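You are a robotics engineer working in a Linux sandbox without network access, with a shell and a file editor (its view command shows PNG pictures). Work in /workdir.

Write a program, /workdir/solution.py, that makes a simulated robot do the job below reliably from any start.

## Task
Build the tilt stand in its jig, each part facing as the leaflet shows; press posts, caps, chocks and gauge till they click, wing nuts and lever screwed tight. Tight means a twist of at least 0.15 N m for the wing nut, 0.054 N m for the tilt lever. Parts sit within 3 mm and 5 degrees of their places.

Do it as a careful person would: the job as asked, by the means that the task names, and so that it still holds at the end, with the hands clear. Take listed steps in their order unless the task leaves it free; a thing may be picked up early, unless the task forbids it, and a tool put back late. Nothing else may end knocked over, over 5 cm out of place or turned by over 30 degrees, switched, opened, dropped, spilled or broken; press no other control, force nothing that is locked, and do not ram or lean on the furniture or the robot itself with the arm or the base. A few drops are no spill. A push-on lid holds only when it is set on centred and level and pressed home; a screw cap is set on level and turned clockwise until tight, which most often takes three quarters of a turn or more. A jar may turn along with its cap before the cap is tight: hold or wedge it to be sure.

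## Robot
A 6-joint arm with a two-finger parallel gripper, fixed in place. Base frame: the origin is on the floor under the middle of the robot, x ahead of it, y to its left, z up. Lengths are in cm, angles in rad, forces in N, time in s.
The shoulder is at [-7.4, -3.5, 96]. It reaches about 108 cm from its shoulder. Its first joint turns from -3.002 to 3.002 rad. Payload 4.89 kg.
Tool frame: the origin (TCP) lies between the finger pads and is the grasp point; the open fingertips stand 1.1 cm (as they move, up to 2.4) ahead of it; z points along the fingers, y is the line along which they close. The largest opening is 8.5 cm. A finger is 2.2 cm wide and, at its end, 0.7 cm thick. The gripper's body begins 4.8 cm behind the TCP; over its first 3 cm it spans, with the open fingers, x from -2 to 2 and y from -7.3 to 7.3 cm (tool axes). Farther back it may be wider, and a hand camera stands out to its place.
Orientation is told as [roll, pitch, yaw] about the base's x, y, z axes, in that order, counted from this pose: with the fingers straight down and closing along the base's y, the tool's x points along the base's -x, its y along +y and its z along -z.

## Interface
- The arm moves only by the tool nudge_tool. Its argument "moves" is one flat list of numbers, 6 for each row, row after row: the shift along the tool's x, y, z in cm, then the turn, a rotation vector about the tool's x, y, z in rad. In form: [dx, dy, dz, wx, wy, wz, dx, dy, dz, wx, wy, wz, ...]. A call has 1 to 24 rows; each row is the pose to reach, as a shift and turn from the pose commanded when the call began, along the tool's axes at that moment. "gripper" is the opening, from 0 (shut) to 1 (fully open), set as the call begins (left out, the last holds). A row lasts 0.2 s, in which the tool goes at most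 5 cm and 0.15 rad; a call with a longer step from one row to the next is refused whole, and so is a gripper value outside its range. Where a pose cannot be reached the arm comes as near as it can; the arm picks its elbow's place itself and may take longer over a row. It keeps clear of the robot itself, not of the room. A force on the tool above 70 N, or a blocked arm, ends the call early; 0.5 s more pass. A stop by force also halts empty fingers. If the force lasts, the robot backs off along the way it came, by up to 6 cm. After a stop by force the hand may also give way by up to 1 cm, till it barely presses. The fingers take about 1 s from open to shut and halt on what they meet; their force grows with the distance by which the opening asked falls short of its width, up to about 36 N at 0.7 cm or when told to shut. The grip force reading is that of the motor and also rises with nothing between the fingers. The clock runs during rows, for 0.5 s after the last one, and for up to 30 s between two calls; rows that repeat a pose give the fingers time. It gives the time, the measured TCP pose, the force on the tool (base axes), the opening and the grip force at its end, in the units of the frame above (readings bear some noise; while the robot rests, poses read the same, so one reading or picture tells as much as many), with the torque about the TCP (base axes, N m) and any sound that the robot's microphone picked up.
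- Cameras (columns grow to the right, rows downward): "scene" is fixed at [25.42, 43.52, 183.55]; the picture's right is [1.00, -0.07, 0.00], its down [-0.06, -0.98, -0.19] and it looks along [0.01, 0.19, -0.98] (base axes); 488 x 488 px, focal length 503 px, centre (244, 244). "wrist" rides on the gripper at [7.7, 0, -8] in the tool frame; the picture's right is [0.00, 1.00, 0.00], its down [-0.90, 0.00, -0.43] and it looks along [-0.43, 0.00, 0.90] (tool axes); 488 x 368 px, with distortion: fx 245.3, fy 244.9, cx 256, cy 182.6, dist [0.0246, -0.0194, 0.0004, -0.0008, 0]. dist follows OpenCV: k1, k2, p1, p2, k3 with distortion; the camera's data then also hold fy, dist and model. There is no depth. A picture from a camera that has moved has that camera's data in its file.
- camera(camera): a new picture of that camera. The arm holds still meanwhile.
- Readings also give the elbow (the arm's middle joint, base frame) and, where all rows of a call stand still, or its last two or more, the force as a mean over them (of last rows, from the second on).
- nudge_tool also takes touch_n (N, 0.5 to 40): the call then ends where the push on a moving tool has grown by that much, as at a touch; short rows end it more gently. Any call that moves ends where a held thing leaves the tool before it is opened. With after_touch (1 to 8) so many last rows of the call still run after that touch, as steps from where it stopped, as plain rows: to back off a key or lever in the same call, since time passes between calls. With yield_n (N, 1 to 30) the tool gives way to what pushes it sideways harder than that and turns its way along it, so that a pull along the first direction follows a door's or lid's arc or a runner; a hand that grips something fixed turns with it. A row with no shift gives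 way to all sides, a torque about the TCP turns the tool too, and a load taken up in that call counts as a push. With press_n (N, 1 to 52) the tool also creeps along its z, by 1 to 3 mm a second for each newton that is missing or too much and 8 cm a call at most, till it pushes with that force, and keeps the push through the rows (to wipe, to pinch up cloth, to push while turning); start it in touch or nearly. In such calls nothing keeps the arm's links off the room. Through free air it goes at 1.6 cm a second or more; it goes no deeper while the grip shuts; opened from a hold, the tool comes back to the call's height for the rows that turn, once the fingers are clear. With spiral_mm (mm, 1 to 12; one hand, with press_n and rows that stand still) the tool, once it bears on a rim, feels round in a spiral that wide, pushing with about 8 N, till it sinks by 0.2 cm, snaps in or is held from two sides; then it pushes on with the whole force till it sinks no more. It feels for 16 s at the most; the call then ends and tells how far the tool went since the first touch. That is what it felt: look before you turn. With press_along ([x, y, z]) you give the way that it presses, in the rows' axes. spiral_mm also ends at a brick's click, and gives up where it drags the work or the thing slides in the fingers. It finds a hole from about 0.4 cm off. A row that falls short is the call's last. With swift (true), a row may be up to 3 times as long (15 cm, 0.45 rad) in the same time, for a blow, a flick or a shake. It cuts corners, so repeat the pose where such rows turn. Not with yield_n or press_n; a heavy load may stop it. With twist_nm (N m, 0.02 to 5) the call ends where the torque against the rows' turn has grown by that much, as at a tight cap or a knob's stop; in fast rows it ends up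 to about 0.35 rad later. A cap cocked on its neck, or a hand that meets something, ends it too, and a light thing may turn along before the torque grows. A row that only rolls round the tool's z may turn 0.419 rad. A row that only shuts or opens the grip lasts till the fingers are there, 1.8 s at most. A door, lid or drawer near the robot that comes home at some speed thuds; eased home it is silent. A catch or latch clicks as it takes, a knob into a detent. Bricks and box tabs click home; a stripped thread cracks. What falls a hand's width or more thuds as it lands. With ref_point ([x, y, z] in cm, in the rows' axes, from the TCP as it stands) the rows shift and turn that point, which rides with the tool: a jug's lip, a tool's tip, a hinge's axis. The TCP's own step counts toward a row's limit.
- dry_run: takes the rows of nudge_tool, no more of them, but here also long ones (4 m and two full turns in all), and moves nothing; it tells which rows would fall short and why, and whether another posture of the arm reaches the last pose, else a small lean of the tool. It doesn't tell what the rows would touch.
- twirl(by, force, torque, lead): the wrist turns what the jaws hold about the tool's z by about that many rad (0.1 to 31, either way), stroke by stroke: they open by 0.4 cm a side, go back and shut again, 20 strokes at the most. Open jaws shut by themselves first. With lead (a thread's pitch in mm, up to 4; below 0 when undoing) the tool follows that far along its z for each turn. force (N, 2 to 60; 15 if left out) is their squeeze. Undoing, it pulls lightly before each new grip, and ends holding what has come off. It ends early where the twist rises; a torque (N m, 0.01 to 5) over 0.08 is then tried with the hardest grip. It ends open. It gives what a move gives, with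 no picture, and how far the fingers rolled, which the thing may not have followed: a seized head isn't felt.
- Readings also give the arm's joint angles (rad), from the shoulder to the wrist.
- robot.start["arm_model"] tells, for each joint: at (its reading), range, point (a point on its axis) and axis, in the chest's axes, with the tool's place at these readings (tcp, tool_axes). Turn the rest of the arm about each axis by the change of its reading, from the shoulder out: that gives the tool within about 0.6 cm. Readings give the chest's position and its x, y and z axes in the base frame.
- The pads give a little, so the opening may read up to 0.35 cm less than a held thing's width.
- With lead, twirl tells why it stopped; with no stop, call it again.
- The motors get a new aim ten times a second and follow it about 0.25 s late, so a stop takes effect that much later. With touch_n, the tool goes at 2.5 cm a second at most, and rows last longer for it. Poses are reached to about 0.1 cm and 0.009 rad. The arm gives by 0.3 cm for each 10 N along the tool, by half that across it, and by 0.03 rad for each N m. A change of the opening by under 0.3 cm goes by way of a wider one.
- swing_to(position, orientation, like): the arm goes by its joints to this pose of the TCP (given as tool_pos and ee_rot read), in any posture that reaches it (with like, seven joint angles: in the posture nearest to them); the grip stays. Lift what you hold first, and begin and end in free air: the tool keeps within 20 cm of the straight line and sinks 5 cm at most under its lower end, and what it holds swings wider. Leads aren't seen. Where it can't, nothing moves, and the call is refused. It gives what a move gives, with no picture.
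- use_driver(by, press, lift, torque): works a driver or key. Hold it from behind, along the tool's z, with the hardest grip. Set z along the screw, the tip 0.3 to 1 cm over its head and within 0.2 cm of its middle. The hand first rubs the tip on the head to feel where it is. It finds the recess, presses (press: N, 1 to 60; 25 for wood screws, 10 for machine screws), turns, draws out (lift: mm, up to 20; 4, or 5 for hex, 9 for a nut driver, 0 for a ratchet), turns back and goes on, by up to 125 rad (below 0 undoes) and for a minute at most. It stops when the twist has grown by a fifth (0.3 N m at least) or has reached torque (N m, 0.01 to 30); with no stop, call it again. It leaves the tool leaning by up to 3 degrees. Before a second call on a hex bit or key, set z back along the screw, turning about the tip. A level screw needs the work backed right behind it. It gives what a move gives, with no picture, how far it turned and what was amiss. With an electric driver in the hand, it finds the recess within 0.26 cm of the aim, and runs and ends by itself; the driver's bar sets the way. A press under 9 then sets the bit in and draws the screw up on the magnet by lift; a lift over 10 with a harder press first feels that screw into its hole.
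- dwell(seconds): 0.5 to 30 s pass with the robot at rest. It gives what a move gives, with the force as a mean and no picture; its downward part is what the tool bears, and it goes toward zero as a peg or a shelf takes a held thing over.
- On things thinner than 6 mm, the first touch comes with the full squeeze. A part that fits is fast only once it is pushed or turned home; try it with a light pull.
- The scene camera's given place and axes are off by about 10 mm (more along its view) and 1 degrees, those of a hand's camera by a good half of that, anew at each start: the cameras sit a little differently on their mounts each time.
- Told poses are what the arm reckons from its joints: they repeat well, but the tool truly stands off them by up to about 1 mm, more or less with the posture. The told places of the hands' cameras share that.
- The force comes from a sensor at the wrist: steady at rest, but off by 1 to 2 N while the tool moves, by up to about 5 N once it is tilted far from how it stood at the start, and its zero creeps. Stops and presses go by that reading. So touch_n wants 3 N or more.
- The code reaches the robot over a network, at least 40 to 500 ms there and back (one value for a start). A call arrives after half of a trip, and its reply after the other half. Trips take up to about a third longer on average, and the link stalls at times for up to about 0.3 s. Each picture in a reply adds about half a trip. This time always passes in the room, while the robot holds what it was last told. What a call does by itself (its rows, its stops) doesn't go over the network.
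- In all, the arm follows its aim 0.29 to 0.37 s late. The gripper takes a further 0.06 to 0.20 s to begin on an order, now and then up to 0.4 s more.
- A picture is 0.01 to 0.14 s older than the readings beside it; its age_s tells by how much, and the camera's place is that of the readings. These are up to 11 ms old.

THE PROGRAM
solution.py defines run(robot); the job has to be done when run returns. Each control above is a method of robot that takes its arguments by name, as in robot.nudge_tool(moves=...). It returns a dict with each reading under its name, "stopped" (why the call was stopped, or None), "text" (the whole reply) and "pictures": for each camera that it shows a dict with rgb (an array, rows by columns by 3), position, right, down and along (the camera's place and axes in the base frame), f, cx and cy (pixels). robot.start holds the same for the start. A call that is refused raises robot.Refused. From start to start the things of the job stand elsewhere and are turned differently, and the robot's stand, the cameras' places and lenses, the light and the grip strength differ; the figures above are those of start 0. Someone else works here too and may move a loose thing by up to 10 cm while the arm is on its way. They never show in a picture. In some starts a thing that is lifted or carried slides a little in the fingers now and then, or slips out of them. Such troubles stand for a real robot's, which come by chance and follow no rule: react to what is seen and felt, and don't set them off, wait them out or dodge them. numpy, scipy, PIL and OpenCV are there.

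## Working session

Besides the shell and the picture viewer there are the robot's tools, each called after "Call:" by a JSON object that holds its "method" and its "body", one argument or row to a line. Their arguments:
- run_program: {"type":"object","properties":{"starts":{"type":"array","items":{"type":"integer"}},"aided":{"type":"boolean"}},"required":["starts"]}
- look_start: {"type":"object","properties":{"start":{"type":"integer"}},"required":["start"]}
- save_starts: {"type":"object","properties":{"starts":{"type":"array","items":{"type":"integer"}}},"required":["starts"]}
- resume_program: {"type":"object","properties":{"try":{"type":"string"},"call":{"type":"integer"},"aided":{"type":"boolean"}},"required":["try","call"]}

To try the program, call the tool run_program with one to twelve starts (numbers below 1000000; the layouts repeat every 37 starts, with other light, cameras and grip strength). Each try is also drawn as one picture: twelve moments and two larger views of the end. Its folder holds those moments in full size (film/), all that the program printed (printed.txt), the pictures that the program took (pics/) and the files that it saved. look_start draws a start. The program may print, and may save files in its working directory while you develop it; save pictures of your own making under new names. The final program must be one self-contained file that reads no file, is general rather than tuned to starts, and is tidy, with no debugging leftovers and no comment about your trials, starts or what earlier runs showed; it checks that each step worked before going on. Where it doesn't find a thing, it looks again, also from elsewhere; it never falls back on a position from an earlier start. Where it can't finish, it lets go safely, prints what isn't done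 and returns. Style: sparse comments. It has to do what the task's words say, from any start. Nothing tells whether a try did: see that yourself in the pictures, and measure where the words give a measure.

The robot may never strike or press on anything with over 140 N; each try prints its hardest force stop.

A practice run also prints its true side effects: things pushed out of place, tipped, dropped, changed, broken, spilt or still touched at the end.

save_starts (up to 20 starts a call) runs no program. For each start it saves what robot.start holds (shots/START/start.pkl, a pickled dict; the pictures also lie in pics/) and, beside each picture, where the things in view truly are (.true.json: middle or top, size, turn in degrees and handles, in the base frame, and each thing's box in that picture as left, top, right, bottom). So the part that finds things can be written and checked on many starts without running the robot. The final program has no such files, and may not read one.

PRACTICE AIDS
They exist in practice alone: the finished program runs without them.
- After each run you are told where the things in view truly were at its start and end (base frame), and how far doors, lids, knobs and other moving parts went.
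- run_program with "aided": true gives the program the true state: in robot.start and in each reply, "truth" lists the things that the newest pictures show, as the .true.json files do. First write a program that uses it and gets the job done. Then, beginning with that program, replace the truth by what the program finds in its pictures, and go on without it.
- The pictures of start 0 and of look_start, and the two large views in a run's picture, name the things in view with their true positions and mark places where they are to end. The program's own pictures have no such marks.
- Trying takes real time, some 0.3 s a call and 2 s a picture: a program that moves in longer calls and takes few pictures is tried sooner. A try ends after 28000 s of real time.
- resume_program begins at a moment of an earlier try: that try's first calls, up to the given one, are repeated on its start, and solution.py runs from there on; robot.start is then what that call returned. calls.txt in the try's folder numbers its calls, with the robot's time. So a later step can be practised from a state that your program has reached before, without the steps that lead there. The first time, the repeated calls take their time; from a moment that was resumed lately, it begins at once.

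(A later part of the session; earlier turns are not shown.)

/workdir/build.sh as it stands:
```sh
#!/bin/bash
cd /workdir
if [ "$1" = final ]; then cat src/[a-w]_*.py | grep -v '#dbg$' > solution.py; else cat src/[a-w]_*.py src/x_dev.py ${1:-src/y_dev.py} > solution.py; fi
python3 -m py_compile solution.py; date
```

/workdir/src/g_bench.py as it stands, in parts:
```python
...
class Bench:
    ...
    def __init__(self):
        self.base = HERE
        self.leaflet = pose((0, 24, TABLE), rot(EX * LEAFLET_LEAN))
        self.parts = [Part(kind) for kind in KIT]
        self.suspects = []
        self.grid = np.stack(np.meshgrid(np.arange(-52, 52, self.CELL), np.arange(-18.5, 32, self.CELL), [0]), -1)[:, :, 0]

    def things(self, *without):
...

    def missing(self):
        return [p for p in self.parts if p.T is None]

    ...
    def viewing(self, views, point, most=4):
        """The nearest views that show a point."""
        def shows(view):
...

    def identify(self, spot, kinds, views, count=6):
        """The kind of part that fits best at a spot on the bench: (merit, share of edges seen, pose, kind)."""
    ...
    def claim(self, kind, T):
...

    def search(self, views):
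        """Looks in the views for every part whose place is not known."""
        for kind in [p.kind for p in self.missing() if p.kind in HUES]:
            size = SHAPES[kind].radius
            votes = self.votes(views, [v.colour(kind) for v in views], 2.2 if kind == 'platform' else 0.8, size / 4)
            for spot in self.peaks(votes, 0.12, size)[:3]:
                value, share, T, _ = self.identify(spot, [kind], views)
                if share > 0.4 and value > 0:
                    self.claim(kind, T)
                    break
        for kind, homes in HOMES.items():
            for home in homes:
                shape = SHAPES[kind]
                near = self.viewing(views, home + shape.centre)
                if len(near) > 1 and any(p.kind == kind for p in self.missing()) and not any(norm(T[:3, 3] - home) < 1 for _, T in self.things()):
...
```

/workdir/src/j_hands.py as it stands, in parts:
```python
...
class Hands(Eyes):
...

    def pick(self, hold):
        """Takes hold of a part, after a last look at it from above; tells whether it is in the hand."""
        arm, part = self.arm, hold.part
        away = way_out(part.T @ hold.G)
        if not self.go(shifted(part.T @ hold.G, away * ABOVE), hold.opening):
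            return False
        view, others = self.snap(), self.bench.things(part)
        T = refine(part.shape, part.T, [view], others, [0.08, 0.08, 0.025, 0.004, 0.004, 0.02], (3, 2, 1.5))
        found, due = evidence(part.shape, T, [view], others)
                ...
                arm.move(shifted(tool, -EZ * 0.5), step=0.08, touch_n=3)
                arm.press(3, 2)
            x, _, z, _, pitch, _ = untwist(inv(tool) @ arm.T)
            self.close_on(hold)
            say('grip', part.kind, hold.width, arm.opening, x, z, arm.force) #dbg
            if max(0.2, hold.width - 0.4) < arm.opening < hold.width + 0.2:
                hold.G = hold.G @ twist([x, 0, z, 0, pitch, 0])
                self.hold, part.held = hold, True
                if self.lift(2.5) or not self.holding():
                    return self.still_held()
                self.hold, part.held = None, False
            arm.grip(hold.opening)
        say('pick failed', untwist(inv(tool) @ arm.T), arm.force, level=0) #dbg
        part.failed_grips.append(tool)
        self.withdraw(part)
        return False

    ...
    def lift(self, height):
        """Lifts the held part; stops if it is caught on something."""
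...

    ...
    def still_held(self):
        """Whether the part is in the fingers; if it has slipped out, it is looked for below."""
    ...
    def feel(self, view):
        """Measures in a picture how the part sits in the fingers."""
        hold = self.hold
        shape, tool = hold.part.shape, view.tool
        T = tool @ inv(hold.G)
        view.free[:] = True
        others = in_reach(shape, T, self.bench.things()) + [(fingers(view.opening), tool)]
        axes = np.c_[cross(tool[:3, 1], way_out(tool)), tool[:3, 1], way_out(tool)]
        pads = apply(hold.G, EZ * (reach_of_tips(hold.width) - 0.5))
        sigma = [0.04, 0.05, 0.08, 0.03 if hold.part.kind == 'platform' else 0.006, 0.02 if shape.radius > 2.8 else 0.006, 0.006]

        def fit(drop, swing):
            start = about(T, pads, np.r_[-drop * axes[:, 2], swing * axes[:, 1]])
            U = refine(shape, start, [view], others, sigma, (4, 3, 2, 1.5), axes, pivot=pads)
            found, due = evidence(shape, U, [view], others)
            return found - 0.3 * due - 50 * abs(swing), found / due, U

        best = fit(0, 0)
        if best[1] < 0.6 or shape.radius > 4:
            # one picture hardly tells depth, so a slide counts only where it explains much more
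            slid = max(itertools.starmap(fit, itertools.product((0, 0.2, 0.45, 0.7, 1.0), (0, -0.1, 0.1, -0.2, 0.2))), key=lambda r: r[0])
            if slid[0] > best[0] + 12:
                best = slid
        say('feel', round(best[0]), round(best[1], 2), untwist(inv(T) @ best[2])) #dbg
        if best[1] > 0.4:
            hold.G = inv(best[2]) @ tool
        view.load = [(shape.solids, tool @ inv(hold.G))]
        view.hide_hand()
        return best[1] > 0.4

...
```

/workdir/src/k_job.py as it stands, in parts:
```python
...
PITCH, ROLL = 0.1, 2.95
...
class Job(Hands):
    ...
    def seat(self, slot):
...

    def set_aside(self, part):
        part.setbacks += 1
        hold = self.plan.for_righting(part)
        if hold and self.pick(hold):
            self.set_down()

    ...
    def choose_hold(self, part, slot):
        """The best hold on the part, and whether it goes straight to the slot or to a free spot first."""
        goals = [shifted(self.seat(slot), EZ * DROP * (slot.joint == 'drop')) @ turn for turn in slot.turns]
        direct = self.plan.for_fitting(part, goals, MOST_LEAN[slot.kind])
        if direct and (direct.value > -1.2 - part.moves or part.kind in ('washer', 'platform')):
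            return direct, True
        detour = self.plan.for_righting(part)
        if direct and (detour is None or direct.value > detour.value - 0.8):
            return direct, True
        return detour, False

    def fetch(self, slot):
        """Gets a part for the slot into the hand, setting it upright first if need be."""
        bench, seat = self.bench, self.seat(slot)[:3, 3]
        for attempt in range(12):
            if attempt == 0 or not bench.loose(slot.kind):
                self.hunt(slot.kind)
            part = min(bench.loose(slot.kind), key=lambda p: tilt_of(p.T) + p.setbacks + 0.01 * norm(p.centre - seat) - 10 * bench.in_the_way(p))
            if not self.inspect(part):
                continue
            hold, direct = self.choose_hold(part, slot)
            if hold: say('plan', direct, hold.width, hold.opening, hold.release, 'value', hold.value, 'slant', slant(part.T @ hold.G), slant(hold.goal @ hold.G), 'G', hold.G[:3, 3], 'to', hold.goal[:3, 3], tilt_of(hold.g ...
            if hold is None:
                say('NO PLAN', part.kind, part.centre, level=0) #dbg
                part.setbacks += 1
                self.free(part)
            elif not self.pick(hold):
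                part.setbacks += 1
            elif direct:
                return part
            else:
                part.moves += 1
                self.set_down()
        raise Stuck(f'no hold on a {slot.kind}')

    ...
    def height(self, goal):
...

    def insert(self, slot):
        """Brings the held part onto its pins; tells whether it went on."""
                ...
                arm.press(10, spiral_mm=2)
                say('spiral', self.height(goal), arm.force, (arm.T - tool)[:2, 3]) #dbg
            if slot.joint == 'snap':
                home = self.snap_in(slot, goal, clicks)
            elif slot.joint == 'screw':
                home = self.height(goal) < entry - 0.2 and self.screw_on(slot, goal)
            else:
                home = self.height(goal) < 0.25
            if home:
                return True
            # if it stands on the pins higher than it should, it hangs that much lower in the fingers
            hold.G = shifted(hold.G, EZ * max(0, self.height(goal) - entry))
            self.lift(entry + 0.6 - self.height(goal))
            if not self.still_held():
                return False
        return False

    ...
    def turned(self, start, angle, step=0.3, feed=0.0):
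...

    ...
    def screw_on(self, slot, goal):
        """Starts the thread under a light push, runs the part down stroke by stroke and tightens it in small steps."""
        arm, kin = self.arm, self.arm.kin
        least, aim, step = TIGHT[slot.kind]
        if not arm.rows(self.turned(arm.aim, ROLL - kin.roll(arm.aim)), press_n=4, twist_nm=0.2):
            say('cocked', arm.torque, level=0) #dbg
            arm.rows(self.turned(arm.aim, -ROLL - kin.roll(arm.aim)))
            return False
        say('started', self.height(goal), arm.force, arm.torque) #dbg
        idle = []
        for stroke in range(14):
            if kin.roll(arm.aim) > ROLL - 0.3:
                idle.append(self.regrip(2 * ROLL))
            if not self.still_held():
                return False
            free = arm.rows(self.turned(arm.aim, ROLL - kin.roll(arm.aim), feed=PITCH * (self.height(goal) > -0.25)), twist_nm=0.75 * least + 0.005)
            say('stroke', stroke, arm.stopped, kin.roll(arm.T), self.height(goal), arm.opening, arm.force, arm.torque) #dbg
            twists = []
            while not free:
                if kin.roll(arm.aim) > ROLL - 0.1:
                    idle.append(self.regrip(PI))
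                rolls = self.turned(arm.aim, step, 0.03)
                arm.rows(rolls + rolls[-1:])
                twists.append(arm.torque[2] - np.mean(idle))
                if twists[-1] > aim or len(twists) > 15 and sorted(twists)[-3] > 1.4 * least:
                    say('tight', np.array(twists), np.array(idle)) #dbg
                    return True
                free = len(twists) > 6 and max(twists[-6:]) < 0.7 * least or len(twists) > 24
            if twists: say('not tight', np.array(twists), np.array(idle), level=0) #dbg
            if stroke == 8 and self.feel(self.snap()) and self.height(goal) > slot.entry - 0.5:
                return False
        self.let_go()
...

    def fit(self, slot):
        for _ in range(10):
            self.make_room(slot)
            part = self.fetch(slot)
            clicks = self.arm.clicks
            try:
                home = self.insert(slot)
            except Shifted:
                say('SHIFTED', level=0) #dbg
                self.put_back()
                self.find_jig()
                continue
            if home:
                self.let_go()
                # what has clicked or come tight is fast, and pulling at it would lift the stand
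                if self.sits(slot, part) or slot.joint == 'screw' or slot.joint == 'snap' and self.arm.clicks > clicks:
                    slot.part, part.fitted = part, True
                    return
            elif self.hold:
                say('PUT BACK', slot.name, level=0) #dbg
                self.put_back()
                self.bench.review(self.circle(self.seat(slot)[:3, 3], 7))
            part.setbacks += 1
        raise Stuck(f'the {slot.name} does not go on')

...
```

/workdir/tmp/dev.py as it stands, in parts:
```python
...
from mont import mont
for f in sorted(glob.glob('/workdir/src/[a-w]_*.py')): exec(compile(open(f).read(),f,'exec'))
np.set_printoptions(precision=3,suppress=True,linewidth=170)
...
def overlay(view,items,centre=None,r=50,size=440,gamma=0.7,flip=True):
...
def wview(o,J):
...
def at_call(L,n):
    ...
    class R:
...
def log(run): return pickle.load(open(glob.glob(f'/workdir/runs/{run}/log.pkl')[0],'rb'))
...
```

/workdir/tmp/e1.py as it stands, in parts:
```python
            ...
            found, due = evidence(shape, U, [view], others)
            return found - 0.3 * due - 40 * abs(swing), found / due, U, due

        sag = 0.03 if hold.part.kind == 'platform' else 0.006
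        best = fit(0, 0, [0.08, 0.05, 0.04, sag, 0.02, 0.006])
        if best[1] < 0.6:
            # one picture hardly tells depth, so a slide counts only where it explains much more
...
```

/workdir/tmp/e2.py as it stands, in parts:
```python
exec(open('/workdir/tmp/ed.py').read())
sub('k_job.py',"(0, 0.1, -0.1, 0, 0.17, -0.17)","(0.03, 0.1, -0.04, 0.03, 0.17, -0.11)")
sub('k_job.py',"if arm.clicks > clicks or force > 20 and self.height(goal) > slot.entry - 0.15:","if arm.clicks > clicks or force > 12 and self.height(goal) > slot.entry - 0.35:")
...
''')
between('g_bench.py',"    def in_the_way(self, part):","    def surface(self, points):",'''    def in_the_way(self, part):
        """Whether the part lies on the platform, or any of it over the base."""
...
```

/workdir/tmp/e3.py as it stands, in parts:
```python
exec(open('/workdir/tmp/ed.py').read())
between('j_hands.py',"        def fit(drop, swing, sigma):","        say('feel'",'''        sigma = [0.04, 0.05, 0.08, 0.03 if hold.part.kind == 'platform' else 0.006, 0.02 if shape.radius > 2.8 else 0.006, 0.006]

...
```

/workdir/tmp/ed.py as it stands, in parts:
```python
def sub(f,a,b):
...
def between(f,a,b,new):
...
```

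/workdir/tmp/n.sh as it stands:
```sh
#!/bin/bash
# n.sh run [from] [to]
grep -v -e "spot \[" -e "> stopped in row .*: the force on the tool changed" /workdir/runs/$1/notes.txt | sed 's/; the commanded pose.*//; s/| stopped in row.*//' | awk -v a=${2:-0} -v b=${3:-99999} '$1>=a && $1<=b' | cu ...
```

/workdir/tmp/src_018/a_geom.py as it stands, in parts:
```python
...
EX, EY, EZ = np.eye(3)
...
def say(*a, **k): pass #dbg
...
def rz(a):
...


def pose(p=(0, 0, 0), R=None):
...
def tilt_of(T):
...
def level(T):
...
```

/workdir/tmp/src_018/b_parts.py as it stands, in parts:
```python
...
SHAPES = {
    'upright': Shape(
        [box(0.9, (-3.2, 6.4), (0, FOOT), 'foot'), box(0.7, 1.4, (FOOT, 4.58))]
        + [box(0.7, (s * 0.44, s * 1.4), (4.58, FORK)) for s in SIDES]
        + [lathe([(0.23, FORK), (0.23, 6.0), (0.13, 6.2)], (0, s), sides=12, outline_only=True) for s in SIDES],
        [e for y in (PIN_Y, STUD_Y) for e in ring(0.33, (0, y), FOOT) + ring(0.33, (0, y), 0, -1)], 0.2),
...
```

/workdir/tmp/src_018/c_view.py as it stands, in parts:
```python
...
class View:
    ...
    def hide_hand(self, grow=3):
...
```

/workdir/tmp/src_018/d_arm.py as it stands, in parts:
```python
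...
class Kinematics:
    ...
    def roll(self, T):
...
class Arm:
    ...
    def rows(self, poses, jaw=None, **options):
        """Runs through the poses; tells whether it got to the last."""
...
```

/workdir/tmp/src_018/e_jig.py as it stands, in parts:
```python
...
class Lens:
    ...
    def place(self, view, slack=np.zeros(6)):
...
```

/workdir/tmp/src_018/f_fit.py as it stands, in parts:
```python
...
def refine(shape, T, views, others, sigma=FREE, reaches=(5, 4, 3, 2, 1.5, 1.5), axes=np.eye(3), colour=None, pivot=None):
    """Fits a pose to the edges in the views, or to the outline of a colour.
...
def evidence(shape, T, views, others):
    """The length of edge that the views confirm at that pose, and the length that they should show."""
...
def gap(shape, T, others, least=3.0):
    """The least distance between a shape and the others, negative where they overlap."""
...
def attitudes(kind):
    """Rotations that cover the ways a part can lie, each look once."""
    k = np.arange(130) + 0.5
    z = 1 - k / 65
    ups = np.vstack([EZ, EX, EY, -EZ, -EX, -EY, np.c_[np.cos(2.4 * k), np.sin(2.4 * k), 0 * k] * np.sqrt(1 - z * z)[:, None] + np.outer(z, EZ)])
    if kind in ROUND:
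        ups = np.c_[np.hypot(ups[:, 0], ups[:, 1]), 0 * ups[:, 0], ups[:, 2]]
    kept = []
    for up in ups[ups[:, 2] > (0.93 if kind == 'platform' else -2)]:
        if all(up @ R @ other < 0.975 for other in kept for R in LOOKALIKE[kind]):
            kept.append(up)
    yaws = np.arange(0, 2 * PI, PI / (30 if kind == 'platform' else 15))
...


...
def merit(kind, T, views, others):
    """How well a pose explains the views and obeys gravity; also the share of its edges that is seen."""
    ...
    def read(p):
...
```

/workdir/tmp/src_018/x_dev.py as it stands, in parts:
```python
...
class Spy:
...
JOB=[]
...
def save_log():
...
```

```bash
cd /workdir && cat > tmp/e4.py <<'E'
exec(open('/workdir/tmp/ed.py').read())
sub('j_hands.py',"if best[1] < 0.6 or shape.radius > 4:","if best[1] < 0.6:")
sub('j_hands.py',"found / due, U\n","found / due, U, due\n")
sub('j_hands.py',"best[0] + 12:","best[0] + 8 + 0.06 * best[3]:")
sub('f_fit.py',"0.93 if kind == 'platform'","0.7 if kind == 'platform'")
# places where a lost part may have stayed
sub('g_bench.py',"        self.suspects = []\n","        self.suspects, self.site = [], None\n")
sub('g_bench.py','''        """Looks in the views for every part whose place is not known."""
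''','''        """Looks in the views for every part whose place is not known."""
        for kind, spot in [self.site] * bool(self.site and any(p.kind == self.site[0] for p in self.missing())):
            value, share, T, _ = self.identify(spot, [kind], views)
            if share > 0.6 and value > 25:
                self.claim(kind, T)
''')
E
python3 tmp/e4.py; python3 tmp/t_feel.py | tail -22; python3 tmp/t_plan.py
cat > tmp/t2.py <<'E'
exec(open('/workdir/tmp/dev.py').read())
for run in ('018_start9','019_start18','018_start52','019_start1','019_start11'):
    N=open(f'/workdir/runs/{run}/notes.txt').read().splitlines()
    n=int(next(l for l in N if 'inspect platform' in l).split()[0])
    L=log(run); n2=next(o['_n'] for t,o in L if t.startswith('cam') and o['_n']>n)
    j=at_call(L,n2); P=j.bench.parts[0]; slot=j.slots[8]; t=time.time(); h,d=j.choose_hold(P,slot); print(run,h.width,h.value,h.G[:3,3],round(time.time()-t,1))
E
python3 tmp/t2.py
```

```text
nut       89 before [0.056 0.052 0.075] after [0.054 0.049 0.06 ] mean [0.003 0.01  0.066] slid 2
post      63 before [0.048 0.051 0.064] after [0.055 0.053 0.06 ] mean [-0.021 -0.017 -0.01 ] slid 1
platform  57 before [0.068 0.049 0.068] after [0.058 0.047 0.053] mean [ 0.013 -0.029  0.063] slid 12
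cap       83 before [0.055 0.045 0.062] after [0.057 0.042 0.092] mean [ 0.001  0.019 -0.014] slid 0
chock     81 before [0.044 0.049 0.064] after [0.047 0.04  0.062] mean [0.    0.022 0.022] slid 2
gauge     30 before [0.054 0.045 0.065] after [0.052 0.05  0.069] mean [-0.006  0.016  0.01 ] slid 0
lever     36 before [0.061 0.055 0.054] after [0.067 0.06  0.063] mean [0.023 0.031 0.106] slid 0
015_start14 48 upright [-0.07  0.02  0.22] [-0.11  0.07  0.22] 0.0 0.0 0.0 True
015_start16 171 washer [0.17 0.21 0.12] [ 0.21  0.23 -0.22] 0.0 6.0 1.0 True
015_start32 415 cap [ 0.02 -0.16 -0.08] [0.07 0.   0.02] 13.0 8.0 13.0 True
015_start34 468 cap [-0.04 -0.09  0.11] [-0.03 -0.   -0.48] 24.0 29.0 23.0 True
018_start45 242 nut [-0.27  0.05 -0.2 ] [-0.24  0.05 -0.17] 0.0 0.0 21.0 True
018_start45 266 nut [-0.19  0.01 -0.59] [-0.19 -0.01 -0.62] 0.0 0.0 10.0 True
018_start47 455 post [-0.02 -0.09 -1.28] [-0.02 -0.09 -1.28] 1.0 1.0 7.0 False
018_start47 484 platform [ 0.12 -0.03  0.41] [ 0.16 -0.05  0.39] 0.0 0.0 3.0 True
018_start47 512 platform [ 0.26 -0.13  0.37] [ 0.26 -0.13  0.37] 0.0 0.0 6.0 False
018_start9 128 washer [ 0.08 -0.04  0.19] [ 0.07 -0.05  0.25] 0.0 0.0 1.0 True
019_start12 416 cap [ 0.03  0.01 -0.07] [ 0.07  0.02 -0.26] 0.0 0.0 0.0 True
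019_start17 157 nut [-0.01  0.06  0.19] [-0.01  0.04  0.26] 0.0 0.0 1.0 True
019_start17 310 platform [-0.06  0.02  0.34] [-0.05  0.05  0.38] 0.0 0.0 1.0 True
019_start17 478 lever [-0.04  0.07  0.16] [0.01 0.07 0.25] 0.0 0.0 0.0 True
019_start3 173 washer [ 0.04 -0.08  0.44] [ 0.09 -0.08  0.36] 0.0 0.0 17.0 True
015_start0 w 3.2 4.4 val -5.333 slants 0 1.162 to tilt 0.42 y [-0.958 -0.288 0] tip [0.153 -0.508 1.608] 1 3.4
015_start31 w 2.8 4 val -6.232 slants 0 0 to tilt 1.552 y [-0.676 -0.208 -0.707] tip [0.074 -0.577 1.349] 1 1.6
015_start15 w 1.9 3.1 val -3.596 slants 0 0 to tilt 1.579 y [-0.002 -0.008 1] tip [0.053 0.295 0.952] 0 2.0
015_start8 w 3.2 4.4 val -3.05 slants 0.13 0.13 to tilt 0 y [0.951 -0.309 0] tip [0.117 0.36 0.806] 0 9.8
015_start0 w 3.2 4.4 val -4.65 slants 0.035 0.524 to tilt 1.571 y [-1 0 0] tip [0 -0.019 1.786] 1 2.3
018_start9 0.8 -0.6778702923543897 [ 0.    -7.2    3.448] 0.7
019_start18 0.8 -0.6778707249030225 [ 0.    -7.2    3.448] 0.1
018_start52 0.8 -0.6778705582385421 [ 0.    -7.2    3.448] 0.1
019_start1 0.8 -0.6778698117846418 [ 0.    -7.2    3.448] 0.1
019_start11 0.57 -0.11820020089200584 [-0.943  4.905  3.802] 0.1
```

```bash
cd /workdir && sed 's#/workdir/src/\[a-w\]#/workdir/tmp/src_018/[a-w]#' tmp/dev.py > tmp/dev_old.py && sed 's#tmp/dev.py#tmp/dev_old.py#' tmp/t_plan.py > tmp/t_plan_old.py && python3 tmp/t_plan_old.py
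```

```text
015_start0 w 3.2 4.4 val -5.333 slants 0 1.162 to tilt 0.42 y [-0.958 -0.288 0] tip [0.153 -0.508 1.608] 1 2.8
015_start31 w 2.8 4 val -6.232 slants 0 0 to tilt 1.552 y [-0.676 -0.208 -0.707] tip [0.074 -0.577 1.349] 1 1.3
015_start15 w 1.9 3.1 val -3.596 slants 0 0 to tilt 1.579 y [-0.002 -0.008 1] tip [0.053 0.295 0.952] 0 1.7
015_start8 w 3.2 3.9 val -3.23 slants 0 0 to tilt 0 y [0.988 -0.156 0] tip [0.094 0.594 0.468] 0 8.4
015_start0 w 3.2 4.4 val -4.65 slants 0.035 0.524 to tilt 1.571 y [-1 0 0] tip [0 -0.019 1.786] 1 2.2
```

```bash
cd /workdir && cat > tmp/e5.py <<'E'
exec(open('/workdir/tmp/ed.py').read())
sub('j_hands.py',"def pick(self, hold):","def pick(self, hold, lift=2.5):")
sub('j_hands.py',"self.lift(2.5) or","self.lift(lift) or")
sub('k_job.py',"    def set_aside(self, part):",'''    def on_stud(self, part, slot):
        """Whether a nut or lever stands on its stud already. Its thread may have caught, so it is not lifted."""
        x, y, z = (part.T - self.seat(slot))[:3, 3]
        return slot.joint == 'screw' and np.hypot(x, y) < 0.35 and z < slot.entry - 0.1 and tilt_of(part.T) < 0.2

    def set_aside(self, part):''')
sub('k_job.py',"        if direct and (direct.value > -1.2","        if self.on_stud(part, slot) or direct and (direct.value > -1.2")
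sub('k_job.py',"            hold, direct = self.choose_hold(part, slot)\n","""            if self.on_stud(part, slot):
                part.T = level(part.T)
            hold, direct = self.choose_hold(part, slot)
""")
sub('k_job.py',"elif not self.pick(hold):","elif not self.pick(hold, 0 if self.on_stud(part, slot) else 2.5):")
sub('k_job.py',"home = self.insert(slot)","home = self.screw_on(slot, self.hold.goal) if self.on_stud(part, slot) else self.insert(slot)")
sub('k_job.py',"    def fit(self, slot):\n","    def fit(self, slot):\n        self.bench.site = slot.kind, self.seat(slot)[:3, 3]\n")
between('k_job.py',"        if not arm.rows(self.turned(arm.aim, ROLL - kin.roll(arm.aim)), press_n=4","        for stroke in range(14):",'''        idle = [arm.torque[2]]
        free = arm.rows(self.turned(arm.aim, ROLL - kin.roll(arm.aim)), press_n=4, twist_nm=0.2)
        if not self.still_held():
            return False
        if not free and self.height(goal) > 0.3:
            say('cocked', arm.torque, level=0) #dbg
            arm.rows(self.turned(arm.aim, -ROLL - kin.roll(arm.aim)))
            return False
        say('started', self.height(goal), arm.force, arm.torque) #dbg
''')
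sub('k_job.py',"            if home:\n                return True\n","            if home or not self.hold:\n                return home\n")
sub('k_job.py',"np.mean(idle)","np.median(idle)")
between('g_bench.py',"        for kind, spot in [self.site]","        for kind in [p.kind",'''        if self.site and any(p.kind == self.site[0] for p in self.missing()):
            value, share, T, kind = self.identify(self.site[1], self.site[:1], views)
            if share > 0.6 and value > 25:
                self.claim(kind, T)
''')
sub('g_bench.py',"        self.suspects, self.site = [], None\n","        self.suspects = []\n        # the kind of part being fitted and its place, where one that is lost may have stayed\n        self.site = None\n")
E
python3 tmp/e5.py; cat tmp/mk_res.py src/y_res.py | cut -c1-300; sed -n '/def insert/,/def snap_in/p' src/k_job.py
```

```text
# mk_res.py run call nslots -> src/y_res.py with embedded state
import sys,pickle,base64,zlib
run,n,k=sys.argv[1],int(sys.argv[2]),int(sys.argv[3])
L=pickle.load(open(f'/workdir/runs/{run}/log.pkl','rb'))
o=next(o for t,o in L if t.startswith('cam') and o['_n']==n)
st={a:b for a,b in L[0][1].items() if a not in('pictures','truth')}
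last={a:b for a,b in o['_last'].items() if a not in('pictures','truth')}
blob=base64.b64encode(zlib.compress(pickle.dumps((st,last,o['_state'])))).decode()
open('/workdir/src/y_res.py','w').write(f'''
def run(robot):
    import base64,zlib
    st,last,s=pickle.loads(zlib.decompress(base64.b64decode("{blob}")))
    robot=Spy(robot); robot.start=dict(st,truth=robot.start.get('truth',[])); LOG[0]=('start',robot.start); robot.last=last
    job=Job(robot); JOB.append(job); restore(job,s); job.arm.note(last); job.arm.aim=job.arm.T; job.board_height=job.arm.frame[2,3]
    try:
        for slot in [s for s in job.slots if s.part is None][:{k}]: job.fit(slot); say('DONE',slot.name,level=0)
    except Exception: NOTES.append(traceback.format_exc()); print(NOTES[-1][-400:])
    finally: print('cpu',round(time.process_time()),'real',round(time.time()-robot.t0)); save_log()
''')

def run(robot):
    import base64,zlib
    st,last,s=pickle.loads(zlib.decompress(base64.b64decode("eJzNV3dYU8nXBqSJoKywgLJC1FURISYkkIDIXKRERVCKigUhwIVEQgIhKLAWsIBoAEus/FwFBVbFgohrASewFpSqWMC6ootYqKsgRfjuvQkKu/yU73l8vuebP+6dzHnnzDtnzpz3JlZ595qxCkRbKzERq0WIBGFhaKDETawsQqNEEu/FigoKATxBQIgNiUKmaIgEAp5vmCDChrTM3IJCZtLMSHRrMpNpRqJSaGRLmo8Givo
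    robot=Spy(robot); robot.start=dict(st,truth=robot.start.get('truth',[])); LOG[0]=('start',robot.start); robot.last=last
    job=Job(robot); JOB.append(job); restore(job,s); job.arm.note(last); job.arm.aim=job.arm.T; job.board_height=job.arm.frame[2,3]
    try:
        for slot in [s for s in job.slots if s.part is None][:1]: job.fit(slot); say('DONE',slot.name,level=0)
    except Exception: NOTES.append(traceback.format_exc()); print(NOTES[-1][-400:])
    finally: print('cpu',round(time.process_time()),'real',round(time.time()-robot.t0)); save_log()
    def insert(self, slot):
        """Brings the held part onto its pins; tells whether it went on."""
        arm, hold = self.arm, self.hold
        entry = slot.entry - DROP * (slot.joint == 'drop')
        if slot.joint == 'screw':
            hold.goal = hold.goal @ pose(R=rz(arm.kin.roll(hold.goal @ hold.G) + ROLL))
        if not self.carry(shifted(hold.goal @ hold.G, EZ * (entry + 1.0))):
            return False
        # the platform's collars leave little play, and it would twist in the fingers if it felt its way
        for attempt, aside in enumerate((0.03, 0.1, -0.04, 0.03, 0.17, -0.11) if slot.kind == 'platform' else (0, 0, 0, 0)):
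            goal, clicks = self.line_up(slot), arm.clicks
            tool = shifted(goal @ hold.G, EX * aside)
            if self.plan.room(shifted(tool, EZ * 0.2), hold.width, self.bench.things(), 0.1) < 0 or slot.joint == 'screw' and slant(tool) > 0.07:
                say('no room', slant(tool), level=0) #dbg
                return False
            arm.settle(shifted(tool, EZ * (entry + 0.3)))
            arm.move(shifted(arm.aim, -EZ * (entry + 0.3 + 0.4 * (slot.joint != 'drop'))), step=0.12, touch_n=4)
            say('down', attempt, self.height(goal), entry, arm.force, (arm.T - tool)[:2, 3]) #dbg
            if not self.still_held():
                return False
            if attempt > 1 and self.height(goal) > entry - 0.25 and slot.kind != 'platform':
                arm.press(10, spiral_mm=2)
                say('spiral', self.height(goal), arm.force, (arm.T - tool)[:2, 3]) #dbg
            if slot.joint == 'snap':
                home = self.snap_in(slot, goal, clicks)
            elif slot.joint == 'screw':
                home = self.height(goal) < entry - 0.2 and self.screw_on(slot, goal)
            else:
                home = self.height(goal) < 0.25
            if home or not self.hold:
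                return home
            # if it stands on the pins higher than it should, it hangs that much lower in the fingers
            hold.G = shifted(hold.G, EZ * max(0, self.height(goal) - entry))
            self.lift(entry + 0.6 - self.height(goal))
            if not self.still_held():
                return False
        return False

    def snap_in(self, slot, goal, clicks):
```

```bash
cd /workdir && python3 tmp/mk_res.py 019_start3 347 1 && ./build.sh src/y_res.py; sed -n 345,349p runs/019_start3/calls.txt | cut -c1-100
```

```text
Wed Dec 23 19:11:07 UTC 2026
345 591.8 s camera
346 594.6 s nudge_tool
347 594.8 s camera
348 598.3 s nudge_tool
349 598.4 s camera
```

Call:
{"method": "resume_program", "body": {
  "try": "019_start3",
  "call": 347,
  "aided": true
}}

```text
start 3: the program ran to its end; ended at 830 s after 137 calls; force stops 0; side effects: none; picture: runs/020_start3/film.png
truly, at the start (base frame, cm): bearing upright middle [56.6, 30.5, 78.9], turned -45.0 degrees; thick washer middle [45.8, 34.2, 76.8], turned -45.0 degrees; bearing upright middle [47.8, 29.6, 78.9], turned 156.0 degrees; thick washer middle [50.1, 38.5, 76.8], turned -45.0 degrees; tilt platform middle [92.4, 14.2, 78.0], turned -45.0 degrees; wing nut middle [69.2, 40.3, 76.7], turned -30.0 degrees; rest post middle [76.0, 5.3, 78.5], turned -45.0 degrees; wing nut middle [35.9, 35.5, 74.9], turned -169.0 degrees; rest post middle [79.5, 1.8, 78.5], turned -45.0 degrees; bearing cap middle [61.7, 42.2, 76.5], turned -64.0 degrees; wheel chock middle [84.4, 29.8, 76.6], turned 139.0 degrees; bearing cap middle [59.8, 15.3, 76.5], turned -67.0 degrees; wheel chock middle [36.5, 42.4, 74.8], turned -102.0 degrees; angle gauge middle [56.9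, 56.8, 77.3], turned 27.0 degrees; tilt lever middle [81.5, 7.9, 79.2], turned 130.0 degrees
truly, at the end (base frame, cm): bearing upright middle [66.0, 30.4, 79.8], turned -45.0 degrees; thick washer middle [81.0, 20.5, 77.6], turned 37.0 degrees; bearing upright middle [78.5, 17.9, 79.8], turned -45.0 degrees; thick washer middle [68.5, 32.9, 77.6], turned -99.0 degrees; tilt platform middle [92.4, 14.2, 78.0], turned -45.0 degrees; wing nut middle [68.6, 32.9, 78.7], turned -32.0 degrees; rest post middle [76.0, 5.3, 78.5], turned -45.0 degrees; wing nut middle [81.0, 20.4, 78.7], turned -47.0 degrees; rest post middle [79.6, 1.8, 78.5], turned -45.0 degrees; bearing cap middle [61.7, 42.2, 76.5], turned -64.0 degrees; wheel chock middle [84.4, 29.8, 76.6], turned 139.0 degrees; bearing cap middle [59.8, 15.3, 76.5], turned -67.0 degrees; wheel chock middle [36.5, 42.4, 74.8], turned -102.0 degrees; angle gauge middle [56.9, 56.8, 77.3], turned 27.0 degrees; tilt lever middle [81.5, 7.9, 79.2], turned 130.0 degrees; stand base middle [71.1, 23.0, 77.3], turned -45.0 degrees
0 t595 HUNT nut 0 0
0 t595 HUNT nut 12 0
48 t666 HUNT nut 24 6
137 t830 DONE right wing nut
cpu 17 real 452
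```

```bash
cd /workdir && W=170 tmp/n.sh 020_start3 | head -40; cat > tmp/t1.py <<'E'
exec(open('/workdir/tmp/dev.py').read())
L=log('019_start3'); j=at_call(L,347)
V=[]
for t,o in L:
    if t.startswith('cam') and o['_n'] in (343,345,347):
        v=wview(o,j.arm.frame); j.lens.place(v); v.hide_hand(); V.append(v)
spot=j.seat(j.slots[5])[:3,3]
print(len(j.bench.viewing(V,spot+EZ*0.9)))
r=j.bench.identify(spot,['nut'],V); print(r[:2],r[2][:3,3],tilt_of(r[2]))
T=pose(spot+EZ*0.45,rz(np.radians(69))); T=refine(SHAPES['nut'],T,V,j.bench.things()); print(merit('nut',T,V,j.bench.things()),evidence(SHAPES['nut'],T,V,j.bench.things()),T[:3,3],gap(SHAPES['nut'],T,j.bench.things()))
cv2.imwrite('/workdir/tmp/o.png',np.vstack([np.hstack([overlay(v,[(SHAPES['nut'],U,j.bench.things())],spot+EZ,r=40,size=360) for v in V]) for U in (r[2],T)]))
E
python3 tmp/t1.py
```

```text
0 t595 HUNT nut 0 0
0 t595 HUNT nut 12 0
48 t666 HUNT nut 24 6
102 t734 inspect nut 78 0.82 inf [8.835 5.283 3.406] 0.012
102 t734 plan True 0.4 2.6 2.6 value -0.231 slant 0 0 G [-0 0 3.599] to [8.85 5.2 1.97] 0
104 t741 last look [0.038 -0.018 0 -0.001 -0.001 0.005] 67 83
107 t746 grip nut 0.4 0.4 -0.019 0.012 [0.099 0.453 0.39]
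109 t748 started 0.487 [-0.353 -1.061 4] [-0.028 0.057 0.04]
112 t760 stroke 0 False 2.951 0.207 0.4 [0.071 0.071 0.8] [-0.035 -0.007 0.04]
115 t772 stroke 1 False 2.95 0.167 0.4 [0.141 0.141 -0.5] [-0.064 -0.035 0.04]
118 t784 stroke 2 False 2.95 0.057 0.4 [-0.495 -0.071 -0] [-0.007 -0.078 0.03]
121 t797 stroke 3 False 2.952 -0.053 0.4 [-0.495 0.212 0.3] [-0.071 -0.057 0.05]
124 t808 stroke 4 False 2.954 -0.103 0.4 [-0.849 -0 -0.1] [-0.021 -0.12 0.07]
127 t816    > stopped in row 3: the torque grew by the amount asked
127 t816 stroke 5 True -2.654 -0.143 0.4 [-0.636 -0.354 0.3] [0.007 -0.092 -0.13]
134 t827 tight [0.18 0.2 0.22 0.33 0.36 0.4 0.43] [0.04 0.04 0.04 0.02 0.03 0.03 0.03]
137 t830 SITS right wing nut [0 0.058 0.046 -0 0.001 0.076] 64 79
137 t830 DONE right wing nut
3
(np.float64(63.32995064145852), np.float64(0.8016596111612202)) [8.862 5.272 2.429] 0.018826692989285333
(np.float64(63.34155646647479), np.float64(0.8015830483395782)) (np.float64(156.71835994679026), np.float64(195.51107058890668)) [8.861 5.272 2.43 ] -0.47408625478690153
```

View /workdir/tmp/o.png

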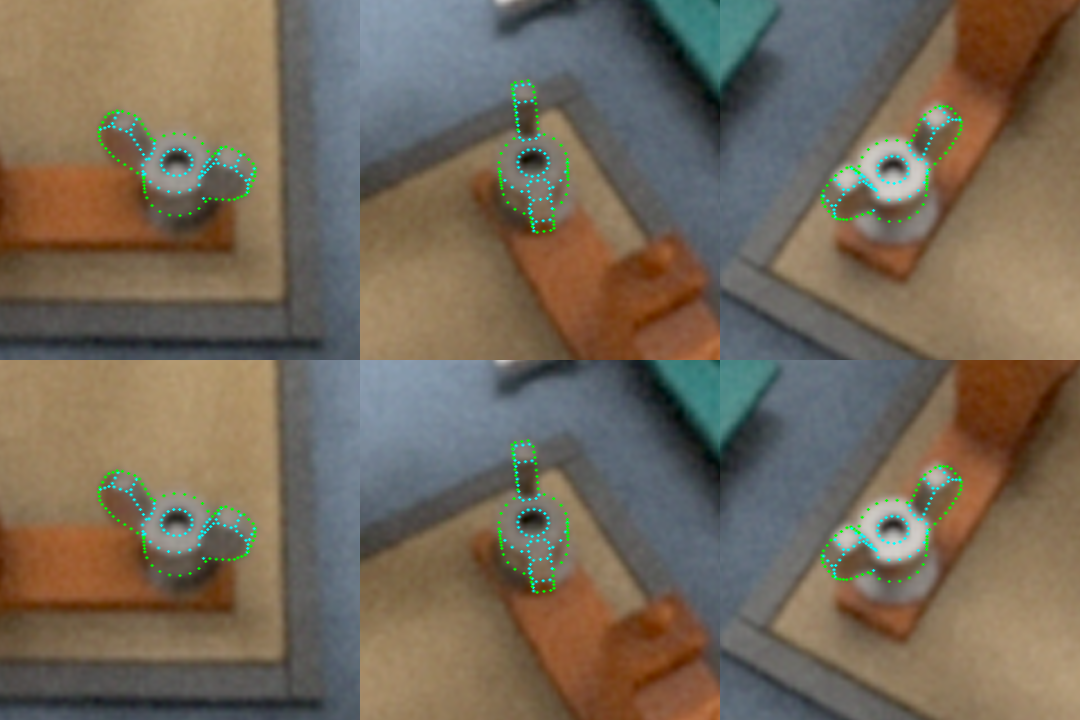

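```bash
cd /workdir && cat > src/y_dev.py <<'E'
def run(robot):
    robot=Spy(robot); job=Job(robot); JOB.append(job)
    try: job.run()
    except Exception: NOTES.append(traceback.format_exc()); print(NOTES[-1][-400:])
    finally: print('cpu',round(time.process_time()),'real',round(time.time()-robot.t0)); save_log()
E
./build.sh
```

```text
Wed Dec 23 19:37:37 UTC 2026
```

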